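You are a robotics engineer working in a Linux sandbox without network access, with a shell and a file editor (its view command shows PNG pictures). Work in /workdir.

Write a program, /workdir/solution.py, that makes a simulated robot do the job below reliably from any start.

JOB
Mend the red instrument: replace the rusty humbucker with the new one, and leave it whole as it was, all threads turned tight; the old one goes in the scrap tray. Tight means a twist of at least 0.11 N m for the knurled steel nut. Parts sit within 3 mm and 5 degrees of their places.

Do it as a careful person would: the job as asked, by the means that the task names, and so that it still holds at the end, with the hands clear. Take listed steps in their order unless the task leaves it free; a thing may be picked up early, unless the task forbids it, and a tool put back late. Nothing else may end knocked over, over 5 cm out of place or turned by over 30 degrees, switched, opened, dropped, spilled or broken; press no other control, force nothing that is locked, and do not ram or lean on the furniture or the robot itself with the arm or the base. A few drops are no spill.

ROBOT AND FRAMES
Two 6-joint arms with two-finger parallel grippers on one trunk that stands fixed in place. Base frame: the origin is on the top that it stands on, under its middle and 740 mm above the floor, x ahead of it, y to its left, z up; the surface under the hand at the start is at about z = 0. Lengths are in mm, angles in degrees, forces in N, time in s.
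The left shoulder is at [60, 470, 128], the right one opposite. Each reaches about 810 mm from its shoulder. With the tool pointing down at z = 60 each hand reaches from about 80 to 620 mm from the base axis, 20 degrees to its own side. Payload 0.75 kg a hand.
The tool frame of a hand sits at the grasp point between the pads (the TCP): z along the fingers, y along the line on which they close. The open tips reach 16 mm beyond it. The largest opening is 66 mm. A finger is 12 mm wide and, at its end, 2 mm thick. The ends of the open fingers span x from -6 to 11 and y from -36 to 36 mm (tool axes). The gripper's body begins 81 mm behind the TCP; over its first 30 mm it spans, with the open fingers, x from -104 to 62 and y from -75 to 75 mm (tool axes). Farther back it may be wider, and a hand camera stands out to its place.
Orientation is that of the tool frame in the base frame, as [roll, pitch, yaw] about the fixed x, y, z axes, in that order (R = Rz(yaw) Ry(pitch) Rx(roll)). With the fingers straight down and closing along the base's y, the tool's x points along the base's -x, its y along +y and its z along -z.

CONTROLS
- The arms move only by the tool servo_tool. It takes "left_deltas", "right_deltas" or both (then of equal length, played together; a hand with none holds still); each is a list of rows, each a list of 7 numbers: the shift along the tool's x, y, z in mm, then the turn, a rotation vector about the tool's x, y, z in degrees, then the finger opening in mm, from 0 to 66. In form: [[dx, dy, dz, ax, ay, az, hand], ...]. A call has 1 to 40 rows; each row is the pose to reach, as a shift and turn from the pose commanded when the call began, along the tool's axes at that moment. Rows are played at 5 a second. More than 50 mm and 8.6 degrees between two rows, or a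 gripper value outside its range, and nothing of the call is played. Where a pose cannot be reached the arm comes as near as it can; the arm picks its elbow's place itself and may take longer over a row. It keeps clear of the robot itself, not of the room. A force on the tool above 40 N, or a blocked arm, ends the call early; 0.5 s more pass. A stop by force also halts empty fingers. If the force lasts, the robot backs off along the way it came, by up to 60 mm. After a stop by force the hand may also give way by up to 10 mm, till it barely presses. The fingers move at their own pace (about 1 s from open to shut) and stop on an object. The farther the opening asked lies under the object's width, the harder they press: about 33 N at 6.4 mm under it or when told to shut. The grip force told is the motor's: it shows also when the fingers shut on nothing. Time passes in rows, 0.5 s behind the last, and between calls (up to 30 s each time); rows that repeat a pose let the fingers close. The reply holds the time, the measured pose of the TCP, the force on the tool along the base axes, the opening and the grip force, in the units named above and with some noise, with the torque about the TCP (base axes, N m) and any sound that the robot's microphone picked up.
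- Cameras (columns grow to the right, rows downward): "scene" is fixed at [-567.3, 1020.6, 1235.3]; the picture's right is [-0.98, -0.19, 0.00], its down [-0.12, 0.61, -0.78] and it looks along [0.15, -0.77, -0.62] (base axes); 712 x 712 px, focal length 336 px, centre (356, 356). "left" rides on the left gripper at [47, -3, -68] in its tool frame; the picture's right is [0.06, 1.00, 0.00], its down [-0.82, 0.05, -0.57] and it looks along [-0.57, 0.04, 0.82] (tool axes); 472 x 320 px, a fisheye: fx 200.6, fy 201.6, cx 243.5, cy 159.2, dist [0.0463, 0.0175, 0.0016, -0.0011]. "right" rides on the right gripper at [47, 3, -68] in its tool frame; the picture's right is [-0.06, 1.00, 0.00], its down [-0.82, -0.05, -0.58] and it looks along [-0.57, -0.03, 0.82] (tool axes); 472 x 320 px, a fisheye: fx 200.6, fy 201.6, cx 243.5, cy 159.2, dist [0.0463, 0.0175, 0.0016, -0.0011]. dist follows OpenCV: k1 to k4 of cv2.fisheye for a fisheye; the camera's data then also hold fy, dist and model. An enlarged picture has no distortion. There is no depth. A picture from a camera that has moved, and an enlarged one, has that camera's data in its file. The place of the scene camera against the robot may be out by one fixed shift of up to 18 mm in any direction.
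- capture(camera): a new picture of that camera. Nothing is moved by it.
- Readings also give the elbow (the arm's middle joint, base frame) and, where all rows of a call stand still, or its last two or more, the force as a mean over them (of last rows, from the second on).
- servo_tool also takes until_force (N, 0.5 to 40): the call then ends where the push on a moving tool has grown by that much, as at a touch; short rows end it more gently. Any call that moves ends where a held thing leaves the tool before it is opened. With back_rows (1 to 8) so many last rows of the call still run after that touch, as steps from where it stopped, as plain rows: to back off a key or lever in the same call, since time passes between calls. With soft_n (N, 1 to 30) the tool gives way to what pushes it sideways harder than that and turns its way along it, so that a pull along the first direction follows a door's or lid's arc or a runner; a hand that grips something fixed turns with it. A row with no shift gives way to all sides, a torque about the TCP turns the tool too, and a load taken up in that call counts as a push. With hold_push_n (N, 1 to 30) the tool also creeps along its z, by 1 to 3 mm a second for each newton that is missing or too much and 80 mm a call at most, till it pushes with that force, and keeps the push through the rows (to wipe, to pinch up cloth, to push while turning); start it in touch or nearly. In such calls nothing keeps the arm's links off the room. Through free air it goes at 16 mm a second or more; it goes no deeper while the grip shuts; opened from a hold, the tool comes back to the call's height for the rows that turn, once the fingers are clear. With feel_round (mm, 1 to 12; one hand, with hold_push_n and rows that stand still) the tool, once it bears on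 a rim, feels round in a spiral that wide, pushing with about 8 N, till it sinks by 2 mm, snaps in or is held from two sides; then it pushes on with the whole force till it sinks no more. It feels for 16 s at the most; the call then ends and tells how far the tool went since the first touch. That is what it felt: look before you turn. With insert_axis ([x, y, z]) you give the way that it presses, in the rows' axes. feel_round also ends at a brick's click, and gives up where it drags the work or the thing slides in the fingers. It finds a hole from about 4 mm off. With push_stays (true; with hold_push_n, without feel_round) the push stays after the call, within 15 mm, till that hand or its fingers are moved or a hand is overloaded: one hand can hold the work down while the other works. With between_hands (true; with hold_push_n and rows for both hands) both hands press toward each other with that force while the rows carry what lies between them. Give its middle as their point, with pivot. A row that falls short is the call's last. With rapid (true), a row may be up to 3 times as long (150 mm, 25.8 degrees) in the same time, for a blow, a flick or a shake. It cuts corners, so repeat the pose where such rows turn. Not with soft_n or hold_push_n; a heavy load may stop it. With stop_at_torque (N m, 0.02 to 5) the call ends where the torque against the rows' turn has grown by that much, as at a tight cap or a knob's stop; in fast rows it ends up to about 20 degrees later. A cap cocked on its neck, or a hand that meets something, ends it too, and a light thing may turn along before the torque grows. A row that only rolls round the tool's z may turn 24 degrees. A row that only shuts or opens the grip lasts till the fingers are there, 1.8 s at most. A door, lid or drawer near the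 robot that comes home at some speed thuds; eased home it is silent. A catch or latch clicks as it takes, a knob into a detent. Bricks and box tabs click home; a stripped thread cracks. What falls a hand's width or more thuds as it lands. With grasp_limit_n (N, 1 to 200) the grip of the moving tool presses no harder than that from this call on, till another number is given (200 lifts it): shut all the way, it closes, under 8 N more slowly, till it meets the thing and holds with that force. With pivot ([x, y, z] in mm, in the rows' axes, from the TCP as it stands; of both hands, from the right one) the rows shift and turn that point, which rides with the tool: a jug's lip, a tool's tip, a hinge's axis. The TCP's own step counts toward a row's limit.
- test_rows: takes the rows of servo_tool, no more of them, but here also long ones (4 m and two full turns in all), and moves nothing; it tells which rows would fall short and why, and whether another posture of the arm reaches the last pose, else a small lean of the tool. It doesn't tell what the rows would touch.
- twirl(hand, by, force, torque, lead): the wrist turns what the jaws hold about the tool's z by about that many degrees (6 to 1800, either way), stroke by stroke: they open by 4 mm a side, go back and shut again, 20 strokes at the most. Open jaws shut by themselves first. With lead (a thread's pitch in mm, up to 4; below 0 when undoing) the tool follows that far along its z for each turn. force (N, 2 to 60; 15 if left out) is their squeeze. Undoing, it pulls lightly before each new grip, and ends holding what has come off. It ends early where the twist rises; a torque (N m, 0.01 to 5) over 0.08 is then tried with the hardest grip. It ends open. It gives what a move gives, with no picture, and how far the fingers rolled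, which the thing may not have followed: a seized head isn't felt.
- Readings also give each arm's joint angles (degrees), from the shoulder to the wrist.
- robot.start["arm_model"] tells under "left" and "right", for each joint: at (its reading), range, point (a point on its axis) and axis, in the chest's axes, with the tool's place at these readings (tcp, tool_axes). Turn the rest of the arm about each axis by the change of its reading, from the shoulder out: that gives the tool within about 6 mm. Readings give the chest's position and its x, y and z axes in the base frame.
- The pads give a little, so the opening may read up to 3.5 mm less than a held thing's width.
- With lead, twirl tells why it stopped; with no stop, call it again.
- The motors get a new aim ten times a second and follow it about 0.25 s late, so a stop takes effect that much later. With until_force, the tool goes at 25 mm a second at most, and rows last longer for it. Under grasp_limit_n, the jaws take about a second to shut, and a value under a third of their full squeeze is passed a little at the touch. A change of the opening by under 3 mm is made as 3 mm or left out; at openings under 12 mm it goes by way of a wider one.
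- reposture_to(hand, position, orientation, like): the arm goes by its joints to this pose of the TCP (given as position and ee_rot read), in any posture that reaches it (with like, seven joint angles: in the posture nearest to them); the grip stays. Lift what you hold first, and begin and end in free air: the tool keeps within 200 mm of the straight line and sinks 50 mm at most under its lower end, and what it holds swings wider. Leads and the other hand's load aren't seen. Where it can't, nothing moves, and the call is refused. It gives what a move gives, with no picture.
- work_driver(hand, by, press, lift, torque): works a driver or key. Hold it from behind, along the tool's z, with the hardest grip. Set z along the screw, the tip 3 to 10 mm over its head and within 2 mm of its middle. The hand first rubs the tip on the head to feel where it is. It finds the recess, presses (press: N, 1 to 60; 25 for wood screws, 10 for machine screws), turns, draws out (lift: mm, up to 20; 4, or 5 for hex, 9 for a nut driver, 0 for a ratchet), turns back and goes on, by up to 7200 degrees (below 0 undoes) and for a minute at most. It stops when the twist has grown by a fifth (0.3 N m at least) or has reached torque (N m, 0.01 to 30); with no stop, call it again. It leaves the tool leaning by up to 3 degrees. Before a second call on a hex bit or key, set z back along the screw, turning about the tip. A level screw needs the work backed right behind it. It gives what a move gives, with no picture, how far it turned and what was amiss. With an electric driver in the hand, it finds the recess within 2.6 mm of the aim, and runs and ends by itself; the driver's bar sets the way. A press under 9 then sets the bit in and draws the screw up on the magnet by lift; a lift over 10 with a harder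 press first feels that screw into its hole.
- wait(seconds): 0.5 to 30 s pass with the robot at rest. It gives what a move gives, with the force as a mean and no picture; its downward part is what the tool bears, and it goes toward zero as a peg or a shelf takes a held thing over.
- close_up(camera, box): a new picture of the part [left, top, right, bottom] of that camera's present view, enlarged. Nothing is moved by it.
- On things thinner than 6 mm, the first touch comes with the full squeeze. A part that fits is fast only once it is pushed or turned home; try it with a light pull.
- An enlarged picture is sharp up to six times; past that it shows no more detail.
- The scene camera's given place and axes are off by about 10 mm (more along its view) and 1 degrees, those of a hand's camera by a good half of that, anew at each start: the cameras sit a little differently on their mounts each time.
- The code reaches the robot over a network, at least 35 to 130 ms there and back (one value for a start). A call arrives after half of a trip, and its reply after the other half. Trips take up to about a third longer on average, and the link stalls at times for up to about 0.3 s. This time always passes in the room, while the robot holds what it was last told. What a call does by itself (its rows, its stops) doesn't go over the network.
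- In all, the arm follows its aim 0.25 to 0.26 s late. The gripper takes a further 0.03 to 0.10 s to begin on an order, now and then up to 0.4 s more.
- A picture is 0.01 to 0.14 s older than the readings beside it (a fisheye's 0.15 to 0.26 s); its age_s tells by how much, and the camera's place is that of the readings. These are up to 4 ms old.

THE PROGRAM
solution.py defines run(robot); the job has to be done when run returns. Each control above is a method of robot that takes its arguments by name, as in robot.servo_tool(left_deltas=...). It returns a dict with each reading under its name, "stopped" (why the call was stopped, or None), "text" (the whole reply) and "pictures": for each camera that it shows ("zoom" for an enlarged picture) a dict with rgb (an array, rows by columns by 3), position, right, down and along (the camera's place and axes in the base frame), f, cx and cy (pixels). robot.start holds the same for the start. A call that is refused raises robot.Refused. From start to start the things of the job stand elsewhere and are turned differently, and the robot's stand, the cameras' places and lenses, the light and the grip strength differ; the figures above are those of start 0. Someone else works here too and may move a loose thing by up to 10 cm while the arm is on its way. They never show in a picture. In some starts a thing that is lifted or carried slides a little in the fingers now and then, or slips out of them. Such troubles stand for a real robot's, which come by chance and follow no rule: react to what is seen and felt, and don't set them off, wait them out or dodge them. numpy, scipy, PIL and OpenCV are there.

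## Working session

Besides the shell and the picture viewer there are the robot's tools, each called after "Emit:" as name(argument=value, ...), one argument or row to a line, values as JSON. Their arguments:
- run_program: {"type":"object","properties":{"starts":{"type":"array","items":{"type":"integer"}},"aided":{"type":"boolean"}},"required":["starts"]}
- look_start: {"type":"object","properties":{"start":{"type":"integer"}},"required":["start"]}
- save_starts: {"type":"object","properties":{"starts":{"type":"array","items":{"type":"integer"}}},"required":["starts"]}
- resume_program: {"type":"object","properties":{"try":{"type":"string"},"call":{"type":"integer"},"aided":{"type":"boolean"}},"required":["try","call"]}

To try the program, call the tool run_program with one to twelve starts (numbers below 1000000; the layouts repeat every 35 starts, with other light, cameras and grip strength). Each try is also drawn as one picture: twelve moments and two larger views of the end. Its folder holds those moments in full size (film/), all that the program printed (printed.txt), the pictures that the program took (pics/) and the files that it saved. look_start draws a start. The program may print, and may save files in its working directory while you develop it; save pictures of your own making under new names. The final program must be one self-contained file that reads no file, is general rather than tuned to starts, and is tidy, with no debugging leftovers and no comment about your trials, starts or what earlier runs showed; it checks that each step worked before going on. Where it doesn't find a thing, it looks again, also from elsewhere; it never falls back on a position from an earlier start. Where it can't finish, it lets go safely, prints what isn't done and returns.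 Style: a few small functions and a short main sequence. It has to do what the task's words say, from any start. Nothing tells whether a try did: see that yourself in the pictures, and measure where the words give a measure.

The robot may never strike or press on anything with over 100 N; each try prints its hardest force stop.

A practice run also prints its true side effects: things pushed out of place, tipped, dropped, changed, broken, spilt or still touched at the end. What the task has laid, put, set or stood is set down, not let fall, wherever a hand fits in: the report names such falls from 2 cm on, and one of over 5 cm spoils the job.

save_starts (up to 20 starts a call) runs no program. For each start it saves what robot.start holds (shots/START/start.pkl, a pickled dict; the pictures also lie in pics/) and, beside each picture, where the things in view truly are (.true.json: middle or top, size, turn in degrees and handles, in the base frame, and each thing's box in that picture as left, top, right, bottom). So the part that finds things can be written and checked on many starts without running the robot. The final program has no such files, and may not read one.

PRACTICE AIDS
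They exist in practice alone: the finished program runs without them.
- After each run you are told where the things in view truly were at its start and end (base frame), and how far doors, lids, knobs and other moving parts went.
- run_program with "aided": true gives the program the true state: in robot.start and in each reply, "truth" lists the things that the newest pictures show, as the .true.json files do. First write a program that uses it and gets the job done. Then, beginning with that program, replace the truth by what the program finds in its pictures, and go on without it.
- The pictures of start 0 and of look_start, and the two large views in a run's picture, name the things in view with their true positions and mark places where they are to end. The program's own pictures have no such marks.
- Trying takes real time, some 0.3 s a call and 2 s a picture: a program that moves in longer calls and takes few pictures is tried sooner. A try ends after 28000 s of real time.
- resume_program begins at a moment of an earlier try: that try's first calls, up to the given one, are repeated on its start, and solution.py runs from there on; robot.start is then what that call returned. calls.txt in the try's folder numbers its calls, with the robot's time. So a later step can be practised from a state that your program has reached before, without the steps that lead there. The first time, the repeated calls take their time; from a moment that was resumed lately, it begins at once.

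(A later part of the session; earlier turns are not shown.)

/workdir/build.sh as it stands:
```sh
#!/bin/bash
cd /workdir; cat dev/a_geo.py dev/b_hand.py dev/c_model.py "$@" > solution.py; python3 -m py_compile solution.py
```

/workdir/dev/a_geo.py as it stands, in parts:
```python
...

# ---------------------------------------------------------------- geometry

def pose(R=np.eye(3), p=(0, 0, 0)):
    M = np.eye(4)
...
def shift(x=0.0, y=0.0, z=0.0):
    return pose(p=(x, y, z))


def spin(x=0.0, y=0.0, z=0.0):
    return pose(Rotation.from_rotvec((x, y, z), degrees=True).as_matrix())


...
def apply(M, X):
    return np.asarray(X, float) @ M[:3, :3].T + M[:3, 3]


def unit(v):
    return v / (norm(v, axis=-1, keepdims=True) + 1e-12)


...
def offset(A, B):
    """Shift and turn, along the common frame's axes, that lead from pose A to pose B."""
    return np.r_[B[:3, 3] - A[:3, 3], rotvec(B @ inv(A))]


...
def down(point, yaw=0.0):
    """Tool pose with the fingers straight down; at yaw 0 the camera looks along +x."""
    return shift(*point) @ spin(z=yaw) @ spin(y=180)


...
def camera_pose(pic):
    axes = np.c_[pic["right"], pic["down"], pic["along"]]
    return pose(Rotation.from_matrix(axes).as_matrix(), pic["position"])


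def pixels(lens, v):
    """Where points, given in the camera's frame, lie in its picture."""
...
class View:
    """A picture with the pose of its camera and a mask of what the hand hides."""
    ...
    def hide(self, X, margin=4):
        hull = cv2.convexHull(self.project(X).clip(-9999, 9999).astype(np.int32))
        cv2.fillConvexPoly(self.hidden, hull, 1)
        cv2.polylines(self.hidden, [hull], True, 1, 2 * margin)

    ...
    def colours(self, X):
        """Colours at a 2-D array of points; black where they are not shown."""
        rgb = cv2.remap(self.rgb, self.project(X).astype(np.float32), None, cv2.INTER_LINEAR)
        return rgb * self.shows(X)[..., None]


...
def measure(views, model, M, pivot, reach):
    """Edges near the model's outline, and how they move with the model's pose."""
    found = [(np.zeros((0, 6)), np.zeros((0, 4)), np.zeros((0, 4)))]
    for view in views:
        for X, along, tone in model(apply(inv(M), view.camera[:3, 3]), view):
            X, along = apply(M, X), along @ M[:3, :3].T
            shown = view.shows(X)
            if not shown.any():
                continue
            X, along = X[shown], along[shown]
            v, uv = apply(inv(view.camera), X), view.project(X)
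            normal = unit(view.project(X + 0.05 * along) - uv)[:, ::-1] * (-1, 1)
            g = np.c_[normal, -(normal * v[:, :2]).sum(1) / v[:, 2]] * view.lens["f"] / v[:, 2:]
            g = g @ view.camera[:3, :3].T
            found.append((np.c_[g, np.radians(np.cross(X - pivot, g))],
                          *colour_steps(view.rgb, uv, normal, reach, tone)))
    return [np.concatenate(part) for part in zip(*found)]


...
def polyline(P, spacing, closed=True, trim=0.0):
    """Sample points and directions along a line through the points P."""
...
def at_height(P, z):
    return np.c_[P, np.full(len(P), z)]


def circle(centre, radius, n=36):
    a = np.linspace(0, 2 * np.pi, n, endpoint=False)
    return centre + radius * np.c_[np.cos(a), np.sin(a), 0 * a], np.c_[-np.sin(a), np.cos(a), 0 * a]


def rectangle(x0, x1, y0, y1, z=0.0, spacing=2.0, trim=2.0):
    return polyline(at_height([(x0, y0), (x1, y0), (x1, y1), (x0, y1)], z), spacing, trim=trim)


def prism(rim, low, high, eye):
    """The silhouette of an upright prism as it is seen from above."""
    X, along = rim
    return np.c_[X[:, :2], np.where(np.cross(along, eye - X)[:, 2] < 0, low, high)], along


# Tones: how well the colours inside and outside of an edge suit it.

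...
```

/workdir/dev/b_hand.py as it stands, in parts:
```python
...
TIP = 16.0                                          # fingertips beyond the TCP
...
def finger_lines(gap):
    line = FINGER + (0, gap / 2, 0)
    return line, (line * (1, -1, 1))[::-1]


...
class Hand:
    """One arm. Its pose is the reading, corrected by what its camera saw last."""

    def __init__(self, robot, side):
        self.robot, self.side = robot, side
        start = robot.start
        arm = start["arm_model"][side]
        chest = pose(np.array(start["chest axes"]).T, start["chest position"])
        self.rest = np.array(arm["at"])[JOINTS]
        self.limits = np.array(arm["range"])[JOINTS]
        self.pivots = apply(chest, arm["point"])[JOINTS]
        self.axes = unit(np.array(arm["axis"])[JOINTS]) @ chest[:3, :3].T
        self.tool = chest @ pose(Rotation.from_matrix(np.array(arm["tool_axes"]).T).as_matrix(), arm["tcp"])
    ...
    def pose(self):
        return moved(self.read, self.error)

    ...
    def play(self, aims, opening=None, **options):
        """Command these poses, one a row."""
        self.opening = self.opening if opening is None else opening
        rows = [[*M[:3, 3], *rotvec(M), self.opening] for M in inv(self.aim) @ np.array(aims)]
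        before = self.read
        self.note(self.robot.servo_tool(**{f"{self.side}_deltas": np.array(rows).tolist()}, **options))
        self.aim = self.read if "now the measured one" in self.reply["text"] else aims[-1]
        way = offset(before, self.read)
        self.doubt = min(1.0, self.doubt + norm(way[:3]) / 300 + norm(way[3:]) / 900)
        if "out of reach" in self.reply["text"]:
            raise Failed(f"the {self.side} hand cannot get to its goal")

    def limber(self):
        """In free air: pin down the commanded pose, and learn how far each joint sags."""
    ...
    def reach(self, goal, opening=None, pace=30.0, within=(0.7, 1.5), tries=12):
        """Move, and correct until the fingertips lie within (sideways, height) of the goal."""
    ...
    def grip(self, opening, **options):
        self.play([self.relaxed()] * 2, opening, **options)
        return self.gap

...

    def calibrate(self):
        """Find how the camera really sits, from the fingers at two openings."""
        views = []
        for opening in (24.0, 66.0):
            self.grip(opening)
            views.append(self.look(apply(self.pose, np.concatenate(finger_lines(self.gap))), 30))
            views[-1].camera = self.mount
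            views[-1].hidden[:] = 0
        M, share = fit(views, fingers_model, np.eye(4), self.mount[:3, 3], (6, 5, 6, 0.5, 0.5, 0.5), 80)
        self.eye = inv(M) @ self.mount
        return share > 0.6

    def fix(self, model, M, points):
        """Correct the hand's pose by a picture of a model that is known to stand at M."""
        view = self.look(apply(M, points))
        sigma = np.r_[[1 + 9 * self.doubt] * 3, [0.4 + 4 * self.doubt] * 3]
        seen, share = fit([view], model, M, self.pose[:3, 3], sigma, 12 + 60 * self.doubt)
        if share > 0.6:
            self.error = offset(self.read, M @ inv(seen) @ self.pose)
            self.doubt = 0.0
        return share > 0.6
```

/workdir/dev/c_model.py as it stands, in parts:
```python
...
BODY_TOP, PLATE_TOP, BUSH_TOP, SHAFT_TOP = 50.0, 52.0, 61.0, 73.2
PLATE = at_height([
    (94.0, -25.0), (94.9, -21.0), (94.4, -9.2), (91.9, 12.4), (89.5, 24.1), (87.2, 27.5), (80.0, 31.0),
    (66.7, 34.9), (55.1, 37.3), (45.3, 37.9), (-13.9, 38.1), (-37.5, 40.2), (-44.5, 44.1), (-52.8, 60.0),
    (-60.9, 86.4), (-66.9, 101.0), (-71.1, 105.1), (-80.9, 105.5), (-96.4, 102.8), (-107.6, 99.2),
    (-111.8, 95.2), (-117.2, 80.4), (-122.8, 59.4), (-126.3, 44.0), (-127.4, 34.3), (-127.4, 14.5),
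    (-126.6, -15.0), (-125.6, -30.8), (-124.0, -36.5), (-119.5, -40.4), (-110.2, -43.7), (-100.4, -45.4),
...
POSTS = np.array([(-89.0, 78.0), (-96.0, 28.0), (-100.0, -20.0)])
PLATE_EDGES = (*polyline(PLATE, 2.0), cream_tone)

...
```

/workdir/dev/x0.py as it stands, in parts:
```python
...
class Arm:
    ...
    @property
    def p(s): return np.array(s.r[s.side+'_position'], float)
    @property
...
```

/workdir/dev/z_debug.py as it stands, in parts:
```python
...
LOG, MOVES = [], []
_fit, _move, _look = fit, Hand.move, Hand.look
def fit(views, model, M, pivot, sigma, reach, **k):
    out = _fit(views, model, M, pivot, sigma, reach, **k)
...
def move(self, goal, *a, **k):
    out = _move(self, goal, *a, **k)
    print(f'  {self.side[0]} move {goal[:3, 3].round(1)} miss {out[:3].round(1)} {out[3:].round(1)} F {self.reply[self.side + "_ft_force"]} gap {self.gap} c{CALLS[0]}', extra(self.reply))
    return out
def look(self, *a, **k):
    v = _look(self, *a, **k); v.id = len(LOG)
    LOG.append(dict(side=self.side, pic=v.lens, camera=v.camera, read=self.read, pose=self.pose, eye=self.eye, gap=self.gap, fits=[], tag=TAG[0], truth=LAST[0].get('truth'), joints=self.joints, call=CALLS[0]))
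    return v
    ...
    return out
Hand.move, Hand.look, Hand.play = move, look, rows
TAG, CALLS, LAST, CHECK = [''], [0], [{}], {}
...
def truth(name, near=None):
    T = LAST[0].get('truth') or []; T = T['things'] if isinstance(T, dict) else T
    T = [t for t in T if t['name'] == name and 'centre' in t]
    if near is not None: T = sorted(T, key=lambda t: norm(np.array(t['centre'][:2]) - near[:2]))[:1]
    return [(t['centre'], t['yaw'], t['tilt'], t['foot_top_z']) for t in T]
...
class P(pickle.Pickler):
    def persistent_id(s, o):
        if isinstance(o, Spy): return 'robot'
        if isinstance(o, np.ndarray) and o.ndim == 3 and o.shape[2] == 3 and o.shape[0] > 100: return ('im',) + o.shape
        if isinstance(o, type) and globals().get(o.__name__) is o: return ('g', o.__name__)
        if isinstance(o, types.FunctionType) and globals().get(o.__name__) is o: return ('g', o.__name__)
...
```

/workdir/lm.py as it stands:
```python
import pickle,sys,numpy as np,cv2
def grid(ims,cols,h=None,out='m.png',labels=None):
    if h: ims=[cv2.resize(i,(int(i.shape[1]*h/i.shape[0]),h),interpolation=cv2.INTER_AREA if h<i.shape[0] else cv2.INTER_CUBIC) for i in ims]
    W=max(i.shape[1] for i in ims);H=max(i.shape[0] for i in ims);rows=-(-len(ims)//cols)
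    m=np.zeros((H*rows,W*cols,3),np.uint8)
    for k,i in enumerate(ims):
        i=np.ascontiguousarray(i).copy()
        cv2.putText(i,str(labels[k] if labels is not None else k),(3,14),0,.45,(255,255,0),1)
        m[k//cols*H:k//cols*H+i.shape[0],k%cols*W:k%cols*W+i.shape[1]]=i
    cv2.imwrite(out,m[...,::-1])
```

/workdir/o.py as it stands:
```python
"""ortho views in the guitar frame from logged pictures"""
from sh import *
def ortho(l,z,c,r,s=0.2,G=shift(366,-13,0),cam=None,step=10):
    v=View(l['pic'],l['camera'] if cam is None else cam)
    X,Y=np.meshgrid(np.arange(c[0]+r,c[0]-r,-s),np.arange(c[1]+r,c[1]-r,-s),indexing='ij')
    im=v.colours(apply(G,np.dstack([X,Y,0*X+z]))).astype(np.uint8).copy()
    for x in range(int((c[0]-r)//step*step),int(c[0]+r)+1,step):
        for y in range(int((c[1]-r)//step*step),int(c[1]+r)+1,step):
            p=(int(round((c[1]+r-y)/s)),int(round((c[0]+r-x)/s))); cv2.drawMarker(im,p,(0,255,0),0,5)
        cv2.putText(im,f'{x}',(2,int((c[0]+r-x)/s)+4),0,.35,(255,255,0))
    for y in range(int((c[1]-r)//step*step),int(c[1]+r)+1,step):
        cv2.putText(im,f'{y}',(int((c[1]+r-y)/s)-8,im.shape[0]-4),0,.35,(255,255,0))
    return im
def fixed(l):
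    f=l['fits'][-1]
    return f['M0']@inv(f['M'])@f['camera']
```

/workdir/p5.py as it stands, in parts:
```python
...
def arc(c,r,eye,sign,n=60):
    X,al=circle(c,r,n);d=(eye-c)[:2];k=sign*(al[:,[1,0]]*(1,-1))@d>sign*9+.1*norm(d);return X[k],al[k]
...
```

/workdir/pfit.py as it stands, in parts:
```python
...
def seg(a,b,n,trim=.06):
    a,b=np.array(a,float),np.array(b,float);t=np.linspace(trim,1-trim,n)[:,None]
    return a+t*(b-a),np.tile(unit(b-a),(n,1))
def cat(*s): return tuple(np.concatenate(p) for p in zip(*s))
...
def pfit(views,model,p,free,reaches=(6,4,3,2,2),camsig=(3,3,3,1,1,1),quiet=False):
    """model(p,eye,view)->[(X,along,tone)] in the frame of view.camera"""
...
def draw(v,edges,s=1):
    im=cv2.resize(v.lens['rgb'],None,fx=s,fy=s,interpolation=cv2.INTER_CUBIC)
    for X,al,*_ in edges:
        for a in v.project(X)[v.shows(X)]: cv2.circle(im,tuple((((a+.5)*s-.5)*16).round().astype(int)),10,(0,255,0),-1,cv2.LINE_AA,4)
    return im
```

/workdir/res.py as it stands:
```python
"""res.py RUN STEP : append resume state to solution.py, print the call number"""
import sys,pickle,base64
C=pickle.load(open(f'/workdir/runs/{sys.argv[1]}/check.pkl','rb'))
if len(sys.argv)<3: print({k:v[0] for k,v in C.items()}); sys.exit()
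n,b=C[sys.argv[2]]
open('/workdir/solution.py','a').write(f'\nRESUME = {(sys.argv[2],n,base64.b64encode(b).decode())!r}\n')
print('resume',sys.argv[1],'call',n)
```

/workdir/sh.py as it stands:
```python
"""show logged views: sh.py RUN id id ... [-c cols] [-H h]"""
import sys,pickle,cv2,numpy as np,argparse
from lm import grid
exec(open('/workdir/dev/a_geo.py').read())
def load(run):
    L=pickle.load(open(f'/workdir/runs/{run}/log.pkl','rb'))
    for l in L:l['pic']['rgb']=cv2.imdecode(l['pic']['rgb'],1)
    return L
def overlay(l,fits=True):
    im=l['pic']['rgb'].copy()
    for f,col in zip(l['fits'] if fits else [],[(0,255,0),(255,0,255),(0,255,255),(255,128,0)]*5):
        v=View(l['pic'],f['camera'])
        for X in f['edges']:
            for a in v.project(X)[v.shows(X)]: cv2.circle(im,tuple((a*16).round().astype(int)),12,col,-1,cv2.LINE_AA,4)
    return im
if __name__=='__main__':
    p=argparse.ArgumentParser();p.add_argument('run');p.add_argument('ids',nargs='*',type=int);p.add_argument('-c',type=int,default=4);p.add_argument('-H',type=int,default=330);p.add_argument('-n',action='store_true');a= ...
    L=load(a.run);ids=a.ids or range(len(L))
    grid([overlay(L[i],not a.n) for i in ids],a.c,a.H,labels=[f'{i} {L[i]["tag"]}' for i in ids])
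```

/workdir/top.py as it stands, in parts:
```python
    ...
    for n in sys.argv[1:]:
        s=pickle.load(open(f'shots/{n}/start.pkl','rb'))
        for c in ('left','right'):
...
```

View /workdir/m.png

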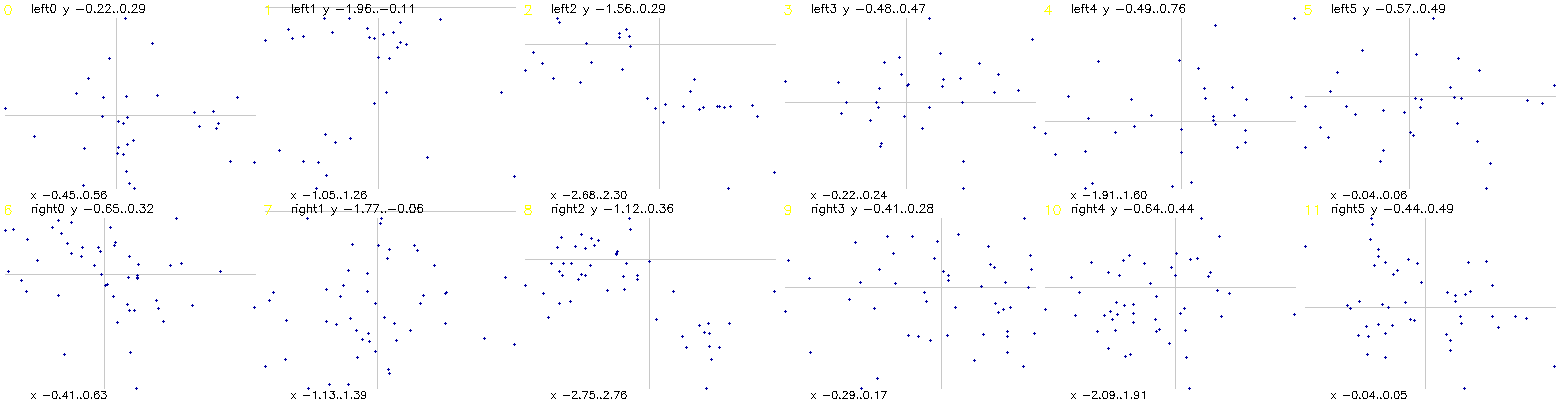

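```bash
cd /workdir && python3 - <<'EOF'
s=open('dev/a_geo.py').read()
s=s.replace('''

# ---------------------------------------------------------------- geometry''','''

class Lost(Failed):
    """A loose part is not where it was, or has left the fingers."""


# ---------------------------------------------------------------- geometry''',1)
s=s.replace('''# Tones:''','''def arc(centre, radius, eye, side, n=48):
    """The part of a circle on the eye's side (1) or on the far side (-1)."""
    X, along = circle(centre, radius, n)
    keep = side * np.cross(unit(eye - X), along)[:, 2] > 0.05
    return X[keep], along[keep]


def box(x, y, z):
    return np.array([(a, b, c) for a in x for b in y for c in z], float)


# Tones:''')
s=s.replace("""            if not shown.any():""","""            if not shown.any():""")
open('dev/a_geo.py','w').write(s)

s=open('dev/b_hand.py').read()
s=s.replace('''    """One arm. Its pose is the reading, corrected by what its camera saw last."""
''','''    """One arm. Its pose is the reading, corrected by what its camera saw last."""

    part = held = None                                         # what it holds, and where in the tool frame
''')
s=s.replace('''        self.aim = self.read if "now the measured one" in self.reply["text"] else aims[-1]
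''','''        text, line = self.reply["text"], unit(aims[-1][:3, 3] - aims[0][:3, 3])
        self.aim = self.read if "now the measured one" in text else aims[-1]
        if "row's line" in text:
            self.aim = shift(*line * (line @ offset(self.aim, self.read)[:3])) @ self.aim
''')
s=s.replace('''        if "out of reach" in self.reply["text"]:
''','''        if self.part and self.opening == 0 and self.gap < self.part.width - 2.5:
            lost, self.part = self.part, None
            raise Lost(f"the {lost.name} slipped out of the fingers")
        if "out of reach" in text:
''')
a=s.index('    def look(');b=s.index('    def calibrate')
s=s[:a]+'''    def picture(self, low, high):
        """A sharp picture of this part of the camera's view, with the fingers masked."""
        pic = self.robot.close_up(camera=self.side, box=[int(v) for v in (*low, *high)])["pictures"]["zoom"]
        view = View(pic, self.pose @ self.eye)
        view.gap = self.gap
        for line in finger_lines(self.gap):
            roots = line[[0, -1]] + 2.2 * (line[[0, -1]] - line[[1, -2]])
            view.hide(apply(self.pose, np.r_[line, roots]))
        return view

    def look(self, points, margin=12):
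        uv = pixels(self.lens, apply(inv(self.pose @ self.eye), points))
        size = np.array(self.lens["rgb"].shape[1::-1])
        middle = np.clip((uv.min(0) + uv.max(0)) / 2, 50, size - 50)
        half = np.minimum(np.minimum(middle, size - middle), np.clip(np.ptp(uv, axis=0).max() / 2 + margin, 30, 130))
        return self.picture(middle - half, middle + half)

    def look_around(self):
        views = [self.picture((left, 10), (left + 230, 240)) for left in (20, 225)]
        for view in views if self.part else []:
            view.hide(apply(self.pose @ self.held, self.part.hull))
        return views

'''+s[b:]
a=s.index('    def fix(')
s=s[:a]+'''    def fix(self, model, M):
        """Correct the hand's pose by pictures of a model that is known to stand at M."""
        sigma = np.r_[[1 + 9 * self.doubt] * 3, [0.4 + 4 * self.doubt] * 3]
        seen, share = fit(self.look_around(), model, M, self.pose[:3, 3], sigma, 12 + 60 * self.doubt)
        if share > 0.6:
            self.error = offset(self.read, M @ inv(seen) @ self.pose)
            self.doubt = 0.0
        return share > 0.6

    def see(self, part, M, doubt, tilt=3.0):
        """The pose of a part that lies within about doubt mm of M, or None."""
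        hull = apply(M, part.hull)
        size = norm(hull.mean(0) - (self.pose @ self.eye)[:3, 3])
        view = self.look(hull, 8 + 400 * doubt / size)
        sigma = (doubt, doubt, doubt, tilt, tilt, 0.01 if part.round else 1 + doubt)
        seen, share = fit([view], part.model, M, hull.mean(0), sigma, 12 + 3 * doubt * view.lens["f"] / size)
        return seen if share > part.share else None

    def see_held(self):
        """Find again how the held part sits in the fingers."""
        seen = self.see(self.part, self.pose @ self.held, 2)
        if seen is not None:
            self.held = inv(self.pose) @ seen
        return seen is not None
'''
open('dev/b_hand.py','w').write(s)

s=open('dev/c_model.py').read()
s=s[:s.index('PLATE_EDGES')]+'''CAVITY = rectangle(-43.35, 43.35, -19.6, 19.4, BODY_TOP)
PICKUP_SEAT = shift(z=36)
PICKUP_RIM = rectangle(-34.8, 34.8, -18.8, 18.8, trim=5)
POLES = [circle((10.19 * (k - 2.5), y, 26.64), 2.56, 12) for k in range(6) for y in (-9.19, 9.19)]
POLES = [np.concatenate(part) for part in zip(*POLES)]
PLATE_EDGES = (*polyline(PLATE, 2.0), cream_tone)


def plate_model(eye, view):
    return [PLATE_EDGES]


def body_model(eye, view):
    """Bridge pickup, bridge, neck pocket and jack."""
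    return [(*prism(rectangle(-44.1, 44.7, -119.9, -74.1), BODY_TOP, 53.6, eye), on_red_tone),
            (*prism(rectangle(-39.7, 39.4, -177.5, -138.5), BODY_TOP, 53.8, eye), on_red_tone),
            (*polyline(at_height([(-30.1, 100), (-30.1, 46.5), (10, 46.5)], BODY_TOP), 2, False, 2), on_red_tone)]


def posts_model(eye, view):
    return [(*circle((*POSTS[2], BUSH_TOP), 2.95, 16), shade_tone),
            *[(*circle((*post, SHAFT_TOP), 2, 16), any_tone) for post in POSTS[:2]]]


def closed_model(eye, view):
    return plate_model(eye, view) + body_model(eye, view)


def open_model(eye, view):
    return body_model(eye, view) + posts_model(eye, view) + [(*CAVITY, any_tone)]


def pickup_model(eye, view, tone):
    X, along = prism(PICKUP_RIM, 0, 25.9, eye)
    return [(*POLES, tone), (X[X[:, 2] > 0], along[X[:, 2] > 0], any_tone)]


def new_model(eye, view):
    return pickup_model(eye, view, light_tone)


def rusty_model(eye, view):
    return pickup_model(eye, view, shade_tone)


def nut_model(eye, view):
    return [(*circle((0, 0, 8), 5.0, 36), any_tone), (*circle((0, 0, 8), 8.22, 48), any_tone),
            (*arc((0, 0, 0.34), 8.56, eye, 1), any_tone)]


def knob_model(eye, view):
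    return [(*circle((0, 0, 14.5), 10.13, 60), any_tone), (*arc((0, 0, 0), 10.35, eye, 1), any_tone)]


def cylinder(radius, height):
    return np.r_[circle((0, 0, 0), radius, 12)[0], circle((0, 0, height), radius, 12)[0]]


class Part:
    """A kind of loose part: how it looks and how it is held."""

    def __init__(self, name, model, hull, width, grip, round=False, share=0.6):
        self.name, self.model, self.hull, self.round, self.share = name, model, hull, round, share
        self.width, self.grip = width, grip     # the opening on it; the fingertips' height over its underside
        self.top = hull[:, 2].max()


PICKUP_HULL = np.r_[box((-35, 35), (-19, 19), (0, 26.6)), box((-43, 43), (-7, 7), (0, 3))]
NEW = Part("new humbucker", new_model, PICKUP_HULL, 37.4, 17.5)
RUSTY = Part("rusty humbucker", rusty_model, PICKUP_HULL, 37.4, 17.5)
NUT = Part("nut", nut_model, cylinder(8.8, 8), 16.0, 2.0, round=True)
KNOB = Part("knob", knob_model, cylinder(10.5, 17), 20.0, 4.0, round=True)
'''
open('dev/c_model.py','w').write(s)

s=open('dev/z_debug.py').read()
s=s.replace("Hand.move, Hand.look\n","Hand.move, Hand.picture\n").replace("Hand.move, Hand.look, Hand.play =","Hand.move, Hand.picture, Hand.play =")
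s=s.replace("        if isinstance(o, type) and","        if isinstance(o, Part): return ('g', [k for k, v in globals().items() if v is o][0])\n        if isinstance(o, type) and")
open('dev/z_debug.py','w').write(s)

open('dev/t7.py','w').write('''
class Job: pass
def take_new(j):
    R, G = j.R, j.G
    R.move(down((300, -250, 200))); R.limber()
    M = shift(237, -276, 0) @ spin(z=84 + 90 - 180)
    at = lambda z: M @ down((0, 0, NEW.grip + TIP + z))
    R.move(at(70), 54); M = R.see(NEW, M, 8)
    R.move(at(20)); M = R.see(NEW, M, 3)
    R.reach(at(0), pace=5, within=(1.5, 1.5)); M = R.see(NEW, M, 2)
    R.grip(0); R.part, R.held = NEW, inv(R.pose) @ M
    R.move(at(20), pace=5); R.see_held(); print(R.held)
    R.move(shift(z=80) @ R.pose)

def put_new(j):
    R, G = j.R, j.G
    at = lambda z, x=0: G @ shift(x, 0, z) @ PICKUP_SEAT @ inv(R.held)
    R.move(at(70, 20)); R.limber(); R.move(at(70, 30)); R.fix(open_model, G); R.see_held(); print(R.held)
    R.move(at(35, 10)); R.fix(open_model, G)
    R.reach(at(18), pace=8); R.fix(open_model, G); R.see_held(); print(R.held)
    R.reach(at(17), within=(0.4, 1.2)); print(truth('new humbucker')); R.fix(open_model, G)

def push_new(j):
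    R, G = j.R, j.G
    at = lambda z, x=0: G @ shift(x, 0, z) @ PICKUP_SEAT @ inv(R.held)
    R.move(at(-3), pace=3, free=False, until_force=8); print(truth('new humbucker'))
    R.fix(open_model, G); print(truth('new humbucker'), offset(G @ PICKUP_SEAT, R.pose @ R.held))
    R.play([R.aim] * 5, hold_push_n=8, feel_round=3); print(R.reply['text'])
    R.fix(open_model, G); print(truth('new humbucker'), offset(G @ PICKUP_SEAT, R.pose @ R.held))
    R.part = None
    R.grip(54); R.move(shift(z=60) @ R.pose); R.fix(open_model, G); print(truth('new humbucker'))

def steps():
    return [('empty', take_new), ('put_new', put_new), ('push_new', push_new), ('plate_back', lambda j: 0)]
''')
EOF
./build.sh dev/t7.py dev/z_debug.py && python3 res.py 029_start3 empty
```

```text
resume 029_start3 call 414
```

Emit:
resume_program(
  try="029_start3",
  call=414,
  aided=true,
)

```text
start 3: the program ran to its end; ended at 547 s after 26 calls; force stops 13, the hardest at 63 N; side effects: scratch plate is still touched; picture: runs/031_start3/film.png
truly, at the start (base frame, mm): new humbucker middle [237.0, -276.0, 14.0], turned 84.0 degrees; scratch plate middle [349.0, 17.0, 58.0], turned -90.0 degrees; knurled steel nut middle [277.0, 65.0, 56.0], turned -90.0 degrees; knurled steel nut middle [270.0, 15.0, 56.0], turned -90.0 degrees; knurled steel nut middle [266.0, -33.0, 56.0], turned -90.0 degrees; dome knob middle [277.0, 65.0, 71.0], turned -90.0 degrees; dome knob middle [270.0, 15.0, 71.0], turned -90.0 degrees; rusty humbucker middle [366.0, -13.0, 50.0], turned -90.0 degrees; scrap tray top [375.0, -360.0, 4.0], turned -89.0 degrees; scrap tray middle [375.0, -360.0, 15.0], turned -89.0 degrees; leaflet middle [620.0, -174.0, 133.0], turned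 -87.0 degrees; bass tuner middle [202.0, 325.0, 28.0], turned -92.0 degrees
truly, at the end (base frame, mm): new humbucker middle [237.0, -276.0, 14.0], turned 84.0 degrees; scratch plate middle [308.0, 225.0, 127.0], turned -89.0 degrees; knurled steel nut middle [225.0, 164.0, 4.0], turned -67.0 degrees; knurled steel nut middle [260.0, 183.0, 4.0], turned -68.0 degrees; dome knob middle [190.0, 199.0, 9.0], turned -88.0 degrees; dome knob middle [301.0, 182.0, 9.0], turned -88.0 degrees; rusty humbucker middle [378.0, -361.0, 18.0], turned -91.0 degrees; scrap tray top [375.0, -360.0, 4.0], turned -89.0 degrees; scrap tray middle [375.0, -360.0, 15.0], turned -89.0 degrees; bass tuner middle [202.0, 325.0, 28.0], turned -92.0 degrees; bass neck middle [415.0, 566.0, 13.0], turned -90.0 degrees; folded teal t-shirt middle [327.0, -644.0, 10.0], turned -91.0 degrees; folded teal t-shirt middle [324.0, -648.0, 31.0], turned -89.0 degrees; leaflet middle [620.0, -174.0, 133.0], turned -87.0 degrees; bass tuner middle [201.0, 555.0, 28.0], turned -94.0 degrees
```

```bash
cd /workdir && cat > pr.sh <<'EOF'
#!/bin/bash
# pr.sh RUN [sed-range] [width]
grep -v '^$' /workdir/runs/$1/printed.txt | grep -v limber | sed -n "${2:-1,\$}p" | cut -c1-${3:-200}
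EOF
chmod +x pr.sh; ./pr.sh 031_start3 '1,$' 330
```

```text
== empty call 414
  r move [ 300. -250.  200.] miss [ 1.2  0.2 -9.4] [ 0.4 -0.1 -0.1] F [-1.3, -1.1, -3.5] gap 56.4 c415 
  r move [ 237.  -276.   103.5] miss [-0.1 -0.5 -4.1] [-0.5  0.1  0. ] F [3.9, 3.6, 1.6] gap 53.4 c421 
   fit new_model #[0] share 0.98 d [ 0.94 -3.52 -0.28] [-1.6   0.58  0.69]
  r move [ 238.4 -278.2   53.2] miss [0.3 0.6 0.1] [0.3 0.1 0.2] F [0.6, 0.5, 2.7] gap 53.4 c423 
   fit new_model #[1] share 0.94 d [-0.28  2.28  0.05] [ 0.14 -0.82  0.46]
  r move [ 237.5 -276.6   33.3] miss [ -1.1   2.1 -18.2] [ 0.1 -0.3  0.6] F [-1.5, -3.0, 5.6] gap 52.7 c425 stopped in row 5 (right hand): the force on the tool passed its limit at 47 N (the readings are from after the stop); the commanded pose is now the measured one
  r move [ 237.5 -276.6   33.3] miss [ -1.4   2.3 -18. ] [-0.   0.   0.1] F [-2.7, -4.9, 4.3] gap 53.0 c426 stopped in row 5 (right hand): the force on the tool passed its limit at 62 N (the readings are from after the stop); the commanded pose is now the measured one
  r move [ 237.5 -276.6   33.3] miss [ -1.4   2.  -17.9] [-0.1  0.1 -0. ] F [-2.4, -3.6, 8.0] gap 52.4 c427 stopped in row 5 (right hand): the force on the tool passed its limit at 48 N (the readings are from after the stop); the commanded pose is now the measured one
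  r move [ 237.5 -276.6   33.3] miss [ -1.5   2.1 -17.8] [-0.2  0.3 -0.1] F [-4.2, -5.3, 7.5] gap 52.4 c428 stopped in row 5 (right hand): the force on the tool passed its limit at 47 N (the readings are from after the stop); the commanded pose is now the measured one
  r move [ 237.5 -276.6   33.3] miss [ -1.6   2.  -17.8] [-0.2  0.6 -0.3] F [-2.6, -4.5, 7.5] gap 52.4 c429 stopped in row 5 (right hand): the force on the tool passed its limit at 63 N (the readings are from after the stop); the commanded pose is now the measured one
  r move [ 237.5 -276.6   33.3] miss [ -1.3   2.  -17.5] [-0.5  0.8 -0.4] F [-3.3, -5.3, 7.6] gap 52.4 c430 stopped in row 5 (right hand): the force on the tool passed its limit at 60 N (the readings are from after the stop); the commanded pose is now the measured one
  r move [ 237.5 -276.6   33.3] miss [ -0.5   1.2 -16.8] [-1.4  0.3  0.9] F [-7.5, -12.6, 21.6] gap 50.7 c431 stopped in row 5 (right hand): the force on the tool passed its limit at 57 N (the readings are from after the stop); the commanded pose is now the measured one
  r move [ 237.5 -276.6   33.3] miss [ -1.8   2.1 -17.2] [-0.4  1.4 -1.5] F [-3.7, -5.0, 6.9] gap 52.4 c432 stopped in row 5 (right hand): the force on the tool passed its limit at 54 N (the readings are from after the stop); the commanded pose is now the measured one
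  r move [ 237.5 -276.6   33.3] miss [ -1.5   2.1 -17. ] [-0.7  1.1 -1.2] F [-1.0, -3.6, 7.4] gap 52.4 c433 stopped in row 5 (right hand): the force on the tool passed its limit at 54 N (the readings are from after the stop); the commanded pose is now the measured one
  r move [ 237.5 -276.6   33.3] miss [ -1.5   2.1 -16.9] [-0.8  1.3 -1.2] F [-2.0, -4.4, 7.7] gap 52.4 c434 stopped in row 5 (right hand): the force on the tool passed its limit at 52 N (the readings are from after the stop); the commanded pose is now the measured one
  r move [ 237.5 -276.6   33.3] miss [ -1.6   2.1 -16.8] [-0.9  1.2 -1.3] F [-2.6, -3.3, 7.0] gap 52.4 c435 stopped in row 5 (right hand): the force on the tool passed its limit at 50 N (the readings are from after the stop); the commanded pose is now the measured one
  r move [ 237.5 -276.6   33.3] miss [ -1.6   2.1 -16.8] [-0.8  1.2 -1.3] F [-3.3, -4.3, 7.7] gap 52.4 c436 stopped in row 5 (right hand): the force on the tool passed its limit at 50 N (the readings are from after the stop); the commanded pose is now the measured one
  r move [ 237.5 -276.6   33.3] miss [ -1.6   2.1 -16.8] [-0.9  1.3 -1.4] F [-2.9, -4.5, 7.4] gap 52.4 c437 stopped in row 5 (right hand): the force on the tool passed its limit at 49 N (the readings are from after the stop); the commanded pose is now the measured one
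   fit new_model #[2] share 0.93 d [-0.12  0.13  0.1 ] [-0.29  0.08  0.08]
  r grip at [ 239.3 -278.    50.2] j6 52.4 F [0.3, -0.4, 0.2] T [-0.11, 0.15, -0.04] gap 0.0 c439 
FAILED empty the new humbucker slipped out of the fingers || 
. . . . . 
```

```bash
cd /workdir && rm -f m.png; python3 sh.py 031_start3 -c 3 -H 400; python3 - <<'EOF'
import cv2,glob
a=cv2.imread('/workdir/m.png');f=sorted(glob.glob('/workdir/runs/031_start3/film/*'));print(f)
b=cv2.imread(f[-1]);b=cv2.resize(b,(int(b.shape[1]*400/b.shape[0]),400));cv2.imwrite('/workdir/m.png',cv2.hconcat([a,b]))
EOF
```

```text
['/workdir/runs/031_start3/film/00_479s.png', '/workdir/runs/031_start3/film/01_479s.png', '/workdir/runs/031_start3/film/02_505s.png', '/workdir/runs/031_start3/film/03_505s.png', '/workdir/runs/031_start3/film/04_505s.png', '/workdir/runs/031_start3/film/05_505s.png', '/workdir/runs/031_start3/film/06_532s.png', '/workdir/runs/031_start3/film/07_532s.png', '/workdir/runs/031_start3/film/08_532s.png', '/workdir/runs/031_start3/film/09_532s.png', '/workdir/runs/031_start3/film/10_547s.png', '/workdir/runs/031_start3/film/11_547s.png']
```

View /workdir/m.png

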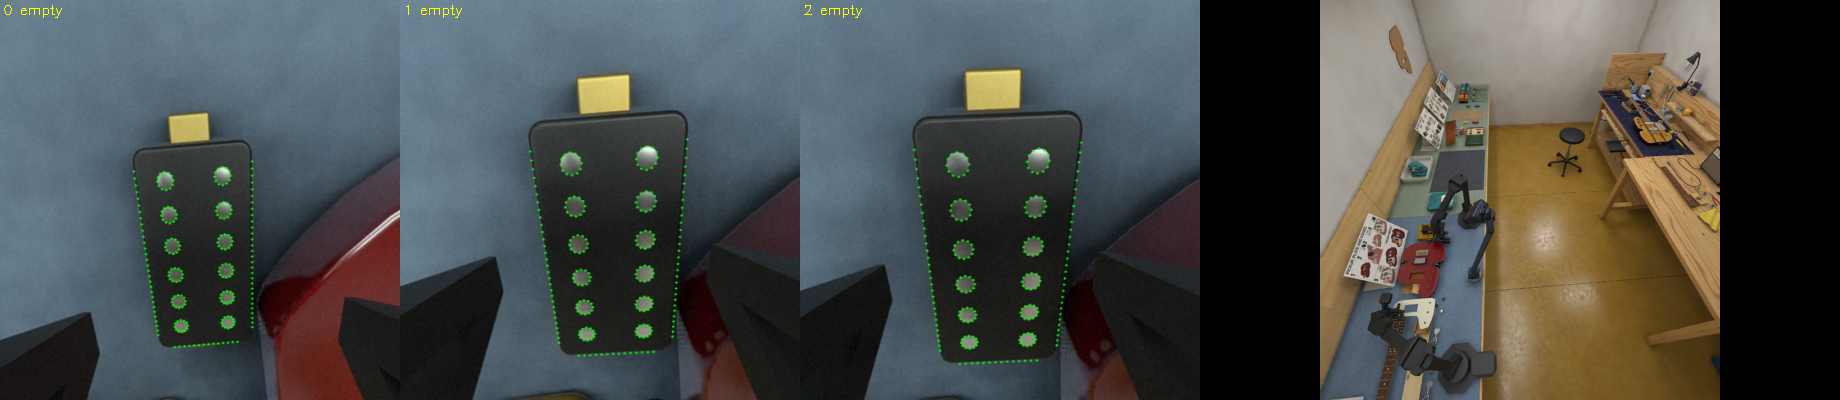

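```bash
cd /workdir && cat > u1.py <<'EOF'
from pfit import *
import json
X,Y=np.meshgrid(np.arange(170,-190,-1.),np.arange(170,-330,-1.),indexing='ij')
acc=[];ims=[]
for n in range(35):
    s=pickle.load(open(f'shots/{n}/start.pkl','rb'))
    for c in ('left','right'):
        p=s['pictures'][c];v=View(p,camera_pose(p))
        G=shift(366,-13-50*(n==31),0)
        H=pose(Rotation.from_euler('xyz',s[c+'_ee_rot'],degrees=True).as_matrix(),s[c+'_position'])
        if abs(H[1,3])>330: continue
        for line in finger_lines(66):
            v.hide(apply(H,np.r_[line,line[[0,-1]]+3.2*(line[[0,-1]]-line[[1,-2]])]),10)
        M,sh=fit([v],closed_model,G,v.camera[:3,3],(10,10,10,4,4,4),50)
        print(n,c,round(sh,2),end='; ')
        if sh>.7:
            rgb=v.colours(apply(M,np.dstack([X,Y,0*X+46])));acc.append(rgb)
acc=np.array(acc);acc[acc.sum(-1)==0]=np.nan
med=np.nan_to_num(np.nanmedian(acc,0)).astype(np.uint8)
pickle.dump((X,Y,med),open('u1.pkl','wb'))
im=cv2.resize(med,None,fx=2.5,fy=2.5,interpolation=cv2.INTER_CUBIC)
for x in range(-150,170,50):
    for y in range(-300,170,50):
        q=(int((170-y+.5)*2.5),int((170-x+.5)*2.5));cv2.drawMarker(im,q,(0,255,0),0,6);cv2.putText(im,f'{x},{y}',q,0,.35,(0,255,0))
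grid([im],1)
EOF
rm -f m.png; python3 u1.py 2>/dev/null
```

```text
1 left 0.99; 1 right 0.88; 3 left 1.0; 3 right 0.93; 4 right 0.83; 5 left 0.98; 6 right 0.95; 7 left 1.0; 8 left 0.93; 10 left 1.0; 10 right 0.95; 12 left 1.0; 12 right 0.79; 13 left 1.0; 13 right 0.69; 14 left 1.0; 14 right 0.86; 15 left 0.86; 15 right 0.96; 16 left 0.83; 16 right 0.95; 17 left 1.0; 17 right 0.92; 18 left 1.0; 18 right 0.95; 19 left 0.96; 20 left 0.95; 20 right 0.95; 21 right 0.95; 22 left 0.95; 22 right 0.82; 23 left 0.98; 23 right 0.8; 24 right 0.94; 25 left 1.0; 26 left 1.0; 26 right 0.77; 27 left 0.99; 27 right 0.95; 28 left 1.0; 28 right 0.54; 29 left 1.0; 29 right 0.9; 30 left 1.0; 30 right 0.81; 32 left 0.99; 32 right 0.95; 33 left 0.97; 33 right 0.96; 34 left 0.97; 
```

View /workdir/m.png

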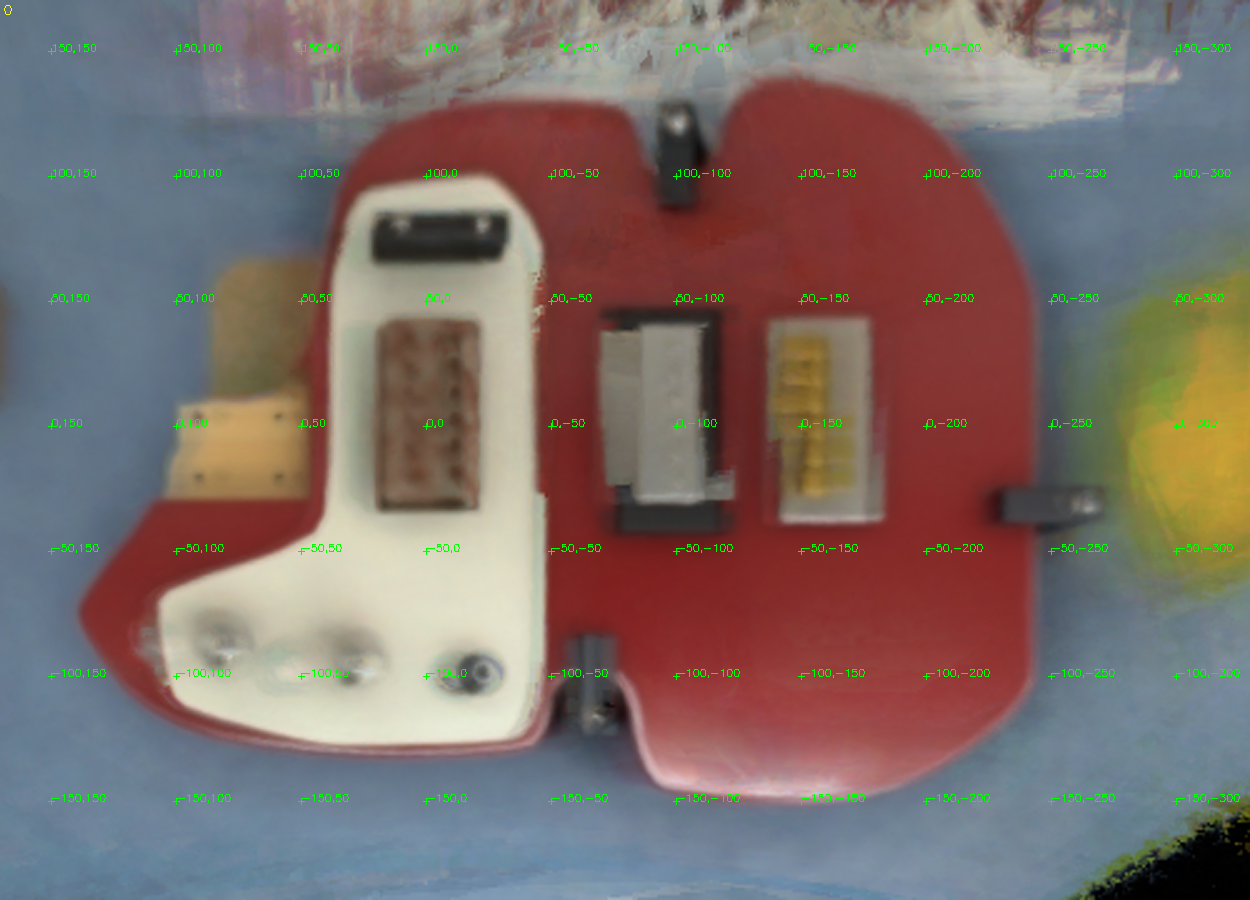

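```bash
cd /workdir
cat > l2.py <<'EOF'
import json,glob,numpy as np,cv2
B=np.array([(-75,139),(-104,122),(-122,94),(-131,38),(-130,-44),(-145,-94),(-150,-150),(-144,-186),(-122,-230),(-102,-244),(-42,-244),(-42,-273),(-24,-273),(-24,-244),(54,-244),(100,-220),(131,-190),(138,-130),(130,-14),(120,14),(96,34),(14,50),(9,99),(-31,108)],np.float32)
def R(a):a=np.radians(a);return np.array([[np.cos(a),np.sin(a)],[-np.sin(a),np.cos(a)]])
for n in range(35):
    T={}
    for f in glob.glob(f'shots/{n}/pics/*.true.json'):
        t=json.load(open(f))
        for k in (t['things'] if isinstance(t,dict) else t):
            if 'centre' in k and (k['name']!='leaflet' or k['centre'][1]<400): T[k['name']]=k
    g=np.array([366,-13-50*(n==31)]);h=T.get('new humbucker');tr=T.get('scrap tray');lf=T.get('leaflet')
    s=f'{n:2d}'
    if h:
        c=np.array(h['centre'][:2]);side=[np.array([(x,y) for x in (-8,0,8)])@R(h['yaw']+90)+c for y in (19,-19)]
        d=min(-cv2.pointPolygonTest(B,tuple(map(float,p-g)),True) for q in side for p in q)
        s+=f" new {c} {h['yaw']+90:5.0f} body {d:4.0f}"
        if tr:
            Q=(np.array([(-65,-65),(65,-65),(65,65),(-65,65)])@R(tr['yaw'])+tr['centre'][:2]).astype(np.float32)
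            s+=f" tray {min(-cv2.pointPolygonTest(Q,tuple(map(float,p)),True) for q in side for p in q):4.0f}"
    if tr: s+=f" | tray {tr['centre'][:2]} {tr['yaw']+90:.0f}"
    if lf: s+=f" leaflet {lf['centre'][:2]} {lf['yaw']+90:.0f} end y {lf['centre'][1]-210}"
    print(s)
EOF
python3 l2.py
```

```text
 0 new [ 169. -265.]   235 body   61 tray   61 | tray [319.0, -349.0] 9 leaflet [616.0, -102.0] -3 end y -312.0
 1 new [ 253. -275.]   177 body    1 tray  201 | tray [519.0, -424.0] 5 leaflet [623.0, -112.0] -2 end y -322.0
 2 new [ 267. -391.]    14 body  100 tray   77 | tray [433.0, -359.0] -11 leaflet [630.0, -209.0] 0 end y -419.0
 3 new [ 237. -276.]   174 body   11 tray   66 | tray [375.0, -360.0] 1 leaflet [620.0, -174.0] 3 end y -384.0
 4 new [ 174. -270.]   -64 body   56 tray   89 | tray [332.0, -386.0] -82
 5 new [ 272. -349.]   -34 body   62 tray   61 | tray [410.0, -416.0] -4 leaflet [610.0, -142.0] -3 end y -352.0
 6 new [ 273. -289.]   188 body   12 tray   58 | tray [364.0, -426.0] 2 leaflet [617.0, -191.0] -3 end y -401.0
 7 new [ 124. -293.]   195 body  118 tray  329 | tray [527.0, -414.0] -1 leaflet [610.0, -68.0] 0 end y -278.0
 8 new [  78. -312.]    39 body  167 tray  204 | tray [362.0, -381.0] -21 leaflet [622.0, -113.0] 1 end y -323.0
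 9 new [ 193. -332.]    88 body   85 tray   73 | tray [357.0, -387.0] 7
10 new [ 190. -351.]    20 body  102 tray  104 | tray [377.0, -356.0] -10 leaflet [608.0, -133.0] 1 end y -343.0
11 new [ 215. -429.]   119 body  159 tray  198 | tray [500.0, -393.0] -2
12 new [ 214. -368.]    13 body  102 tray   80 | tray [377.0, -353.0] 23 leaflet [618.0, -163.0] 4 end y -373.0
13 new [ 294. -349.]   105 body   52 tray   49 | tray [431.0, -416.0] 2 leaflet [597.0, -64.0] 3 end y -274.0
14 new [ 197. -245.]     2 body   28 tray   89 | tray [368.0, -344.0] 22 leaflet [628.0, -214.0] -2 end y -424.0
15 new [  86. -244.]     6 body  132 tray  211 | tray [361.0, -364.0] -7 leaflet [629.0, -167.0] 0 end y -377.0
16 new [ 286. -292.]    36 body   15 tray   45 | tray [374.0, -421.0] -6 leaflet [598.0, -184.0] 1 end y -394.0
17 new [ 150. -329.]   -18 body  107 tray   97 | tray [343.0, -373.0] 25 leaflet [602.0, -61.0] 8 end y -271.0
18 new [  61. -158.]   244 body  134 tray  236 | tray [320.0, -390.0] 100 leaflet [600.0, -168.0] -1 end y -378.0
19 new [ 193. -292.]   -47 body   52 tray  144 | tray [410.0, -386.0] -7 leaflet [617.0, -127.0] 5 end y -337.0
20 new [ 122. -244.]   103 body   90 tray  165 | tray [355.0, -352.0] 258 leaflet [610.0, -57.0] -3 end y -267.0
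21 new [ 256. -347.]   -45 body   71 tray  171 | tray [518.0, -422.0] 9 leaflet [609.0, -71.0] -1 end y -281.0
22 new [ 160. -305.]   -83 body   84 tray  119 | tray [382.0, -352.0] 20 leaflet [609.0, -187.0] 4 end y -397.0
23 new [ 178. -193.]    75 body   22 tray  182 | tray [377.0, -407.0] -12 leaflet [612.0, -87.0] -3 end y -297.0
24 new [ 165. -306.]    68 body   86 tray   54 | tray [310.0, -365.0] 5 leaflet [615.0, -94.0] 3 end y -304.0
25 new [ 277. -338.]   -59 body   50 tray   39 | tray [400.0, -414.0] 1 leaflet [600.0, -157.0] 0 end y -367.0
26 new [ 131. -137.]   -78 body   66 tray  250 | tray [399.0, -354.0] 33 leaflet [619.0, -129.0] -3 end y -339.0
27 new [191.  10.]    86 body   25 tray  219 | tray [204.0, -309.0] 215 leaflet [605.0, -102.0] 3 end y -312.0
28 new [  94. -134.]    93 body  104 tray  247 | tray [297.0, -423.0] 0 leaflet [627.0, -79.0] -1 end y -289.0
29 new [ 157. -212.]   -12 body   52 tray  152 | tray [371.0, -356.0] 15 leaflet [611.0, -205.0] 4 end y -415.0
30 new [ 202. -308.]   102 body   58 tray  124 | tray [408.0, -399.0] -1 leaflet [601.0, -167.0] 2 end y -377.0
31 new [ 137. -188.]   116 body   61 tray  198 | tray [287.0, -438.0] 143 leaflet [608.0, -117.0] 5 end y -327.0
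32 new [ 168. -298.]   -15 body   74 tray  168 | tray [412.0, -388.0] 4 leaflet [597.0, -81.0] 1 end y -291.0
33 new [181. -46.]    52 body   35 tray  198 | tray [275.0, -337.0] -13 leaflet [603.0, -131.0] 1 end y -341.0
34 new [ 227. -301.]   224 body   46 tray  100 | tray [410.0, -328.0] -7 leaflet [616.0, -139.0] 3 end y -349.0
```

```bash
cd /workdir && cat > p7.py <<'EOF'
from p5 import *
p4,V4,_=pickle.load(open('p4.pkl','rb'))
def sides(c,r,z0,z1,eye,n=8):
    d=unit(np.array([c[0]-eye[0],c[1]-eye[1],0]));t=np.array([-d[1],d[0],0]);L=norm((eye-c)[:2]);k=min(r/L,.9)
    a=c+r*(t*np.sqrt(1-k*k)-d*k);b=c+r*(-t*np.sqrt(1-k*k)-d*k)
    return cat(seg(a+(0,0,z1),a+(0,0,z0),n),seg(b+(0,0,z0),b+(0,0,z1),n))
def model(p,eye,v):
    E=[]
    for k,post in enumerate(POSTS):
        c=np.array([*post,0.])
        E+=[(*arc(c+(0,0,52),p['hole'],eye,1,30),any_tone),(*sides(c,p['br'],53,60,eye),any_tone)]
        if k<2: E+=[(*circle(c+(0,0,73.2),2,16),any_tone),(*sides(c,p['sr'],66,71.5,eye),any_tone),(*arc(c+(0,0,61),p['flat'],eye,1,30),any_tone),(*arc(c+(0,0,p['sz']),p['sr'],eye,-1,30),any_tone)]
        else: E+=[(*circle(c+(0,0,61),2.95,16),shade_tone),(*circle(c+(0,0,61),p['flat'],24),any_tone)]
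    return E
V=[V4[i] for i in (16,17,22,26,27,31,32)]
for i,v in enumerate(V): v.l=dict(v.l,read=np.eye(4)*i)
p=dict(hole=5.3,br=4.7,sr=3,flat=4.1,sz=72)
p=pfit(V,model,p,list(p),reaches=(8,6,4,3,3),camsig=(.5,.5,.5,.05,.05,.05))
def crop(v):
    im=draw(v,model(p,v.camera[:3,3],v));return im[110:360,110:360]
grid([crop(v) for v in V[:5]+V[6:]],3,400)
EOF
rm -f m.png; time python3 p7.py
```

```text
med [0.16 0.25  nan 0.28 0.2  0.19 0.21]
n [86, 69, 0, 97, 76, 50, 69]
hole=5.23(0.01) br=4.69(0.01) sr=2.99(0.01) flat=4.14(0.01) sz=71.85(0.05)
numpy/_core/fromnumeric.py:3860: RuntimeWarning: Mean of empty slice.
  return _methods._mean(a, axis=axis, dtype=dtype,
numpy/_core/_methods.py:144: RuntimeWarning: invalid value encountered in scalar divide
  ret = ret.dtype.type(ret / rcount)

real	0m1.971s
user	0m1.742s
sys	0m0.342s
```

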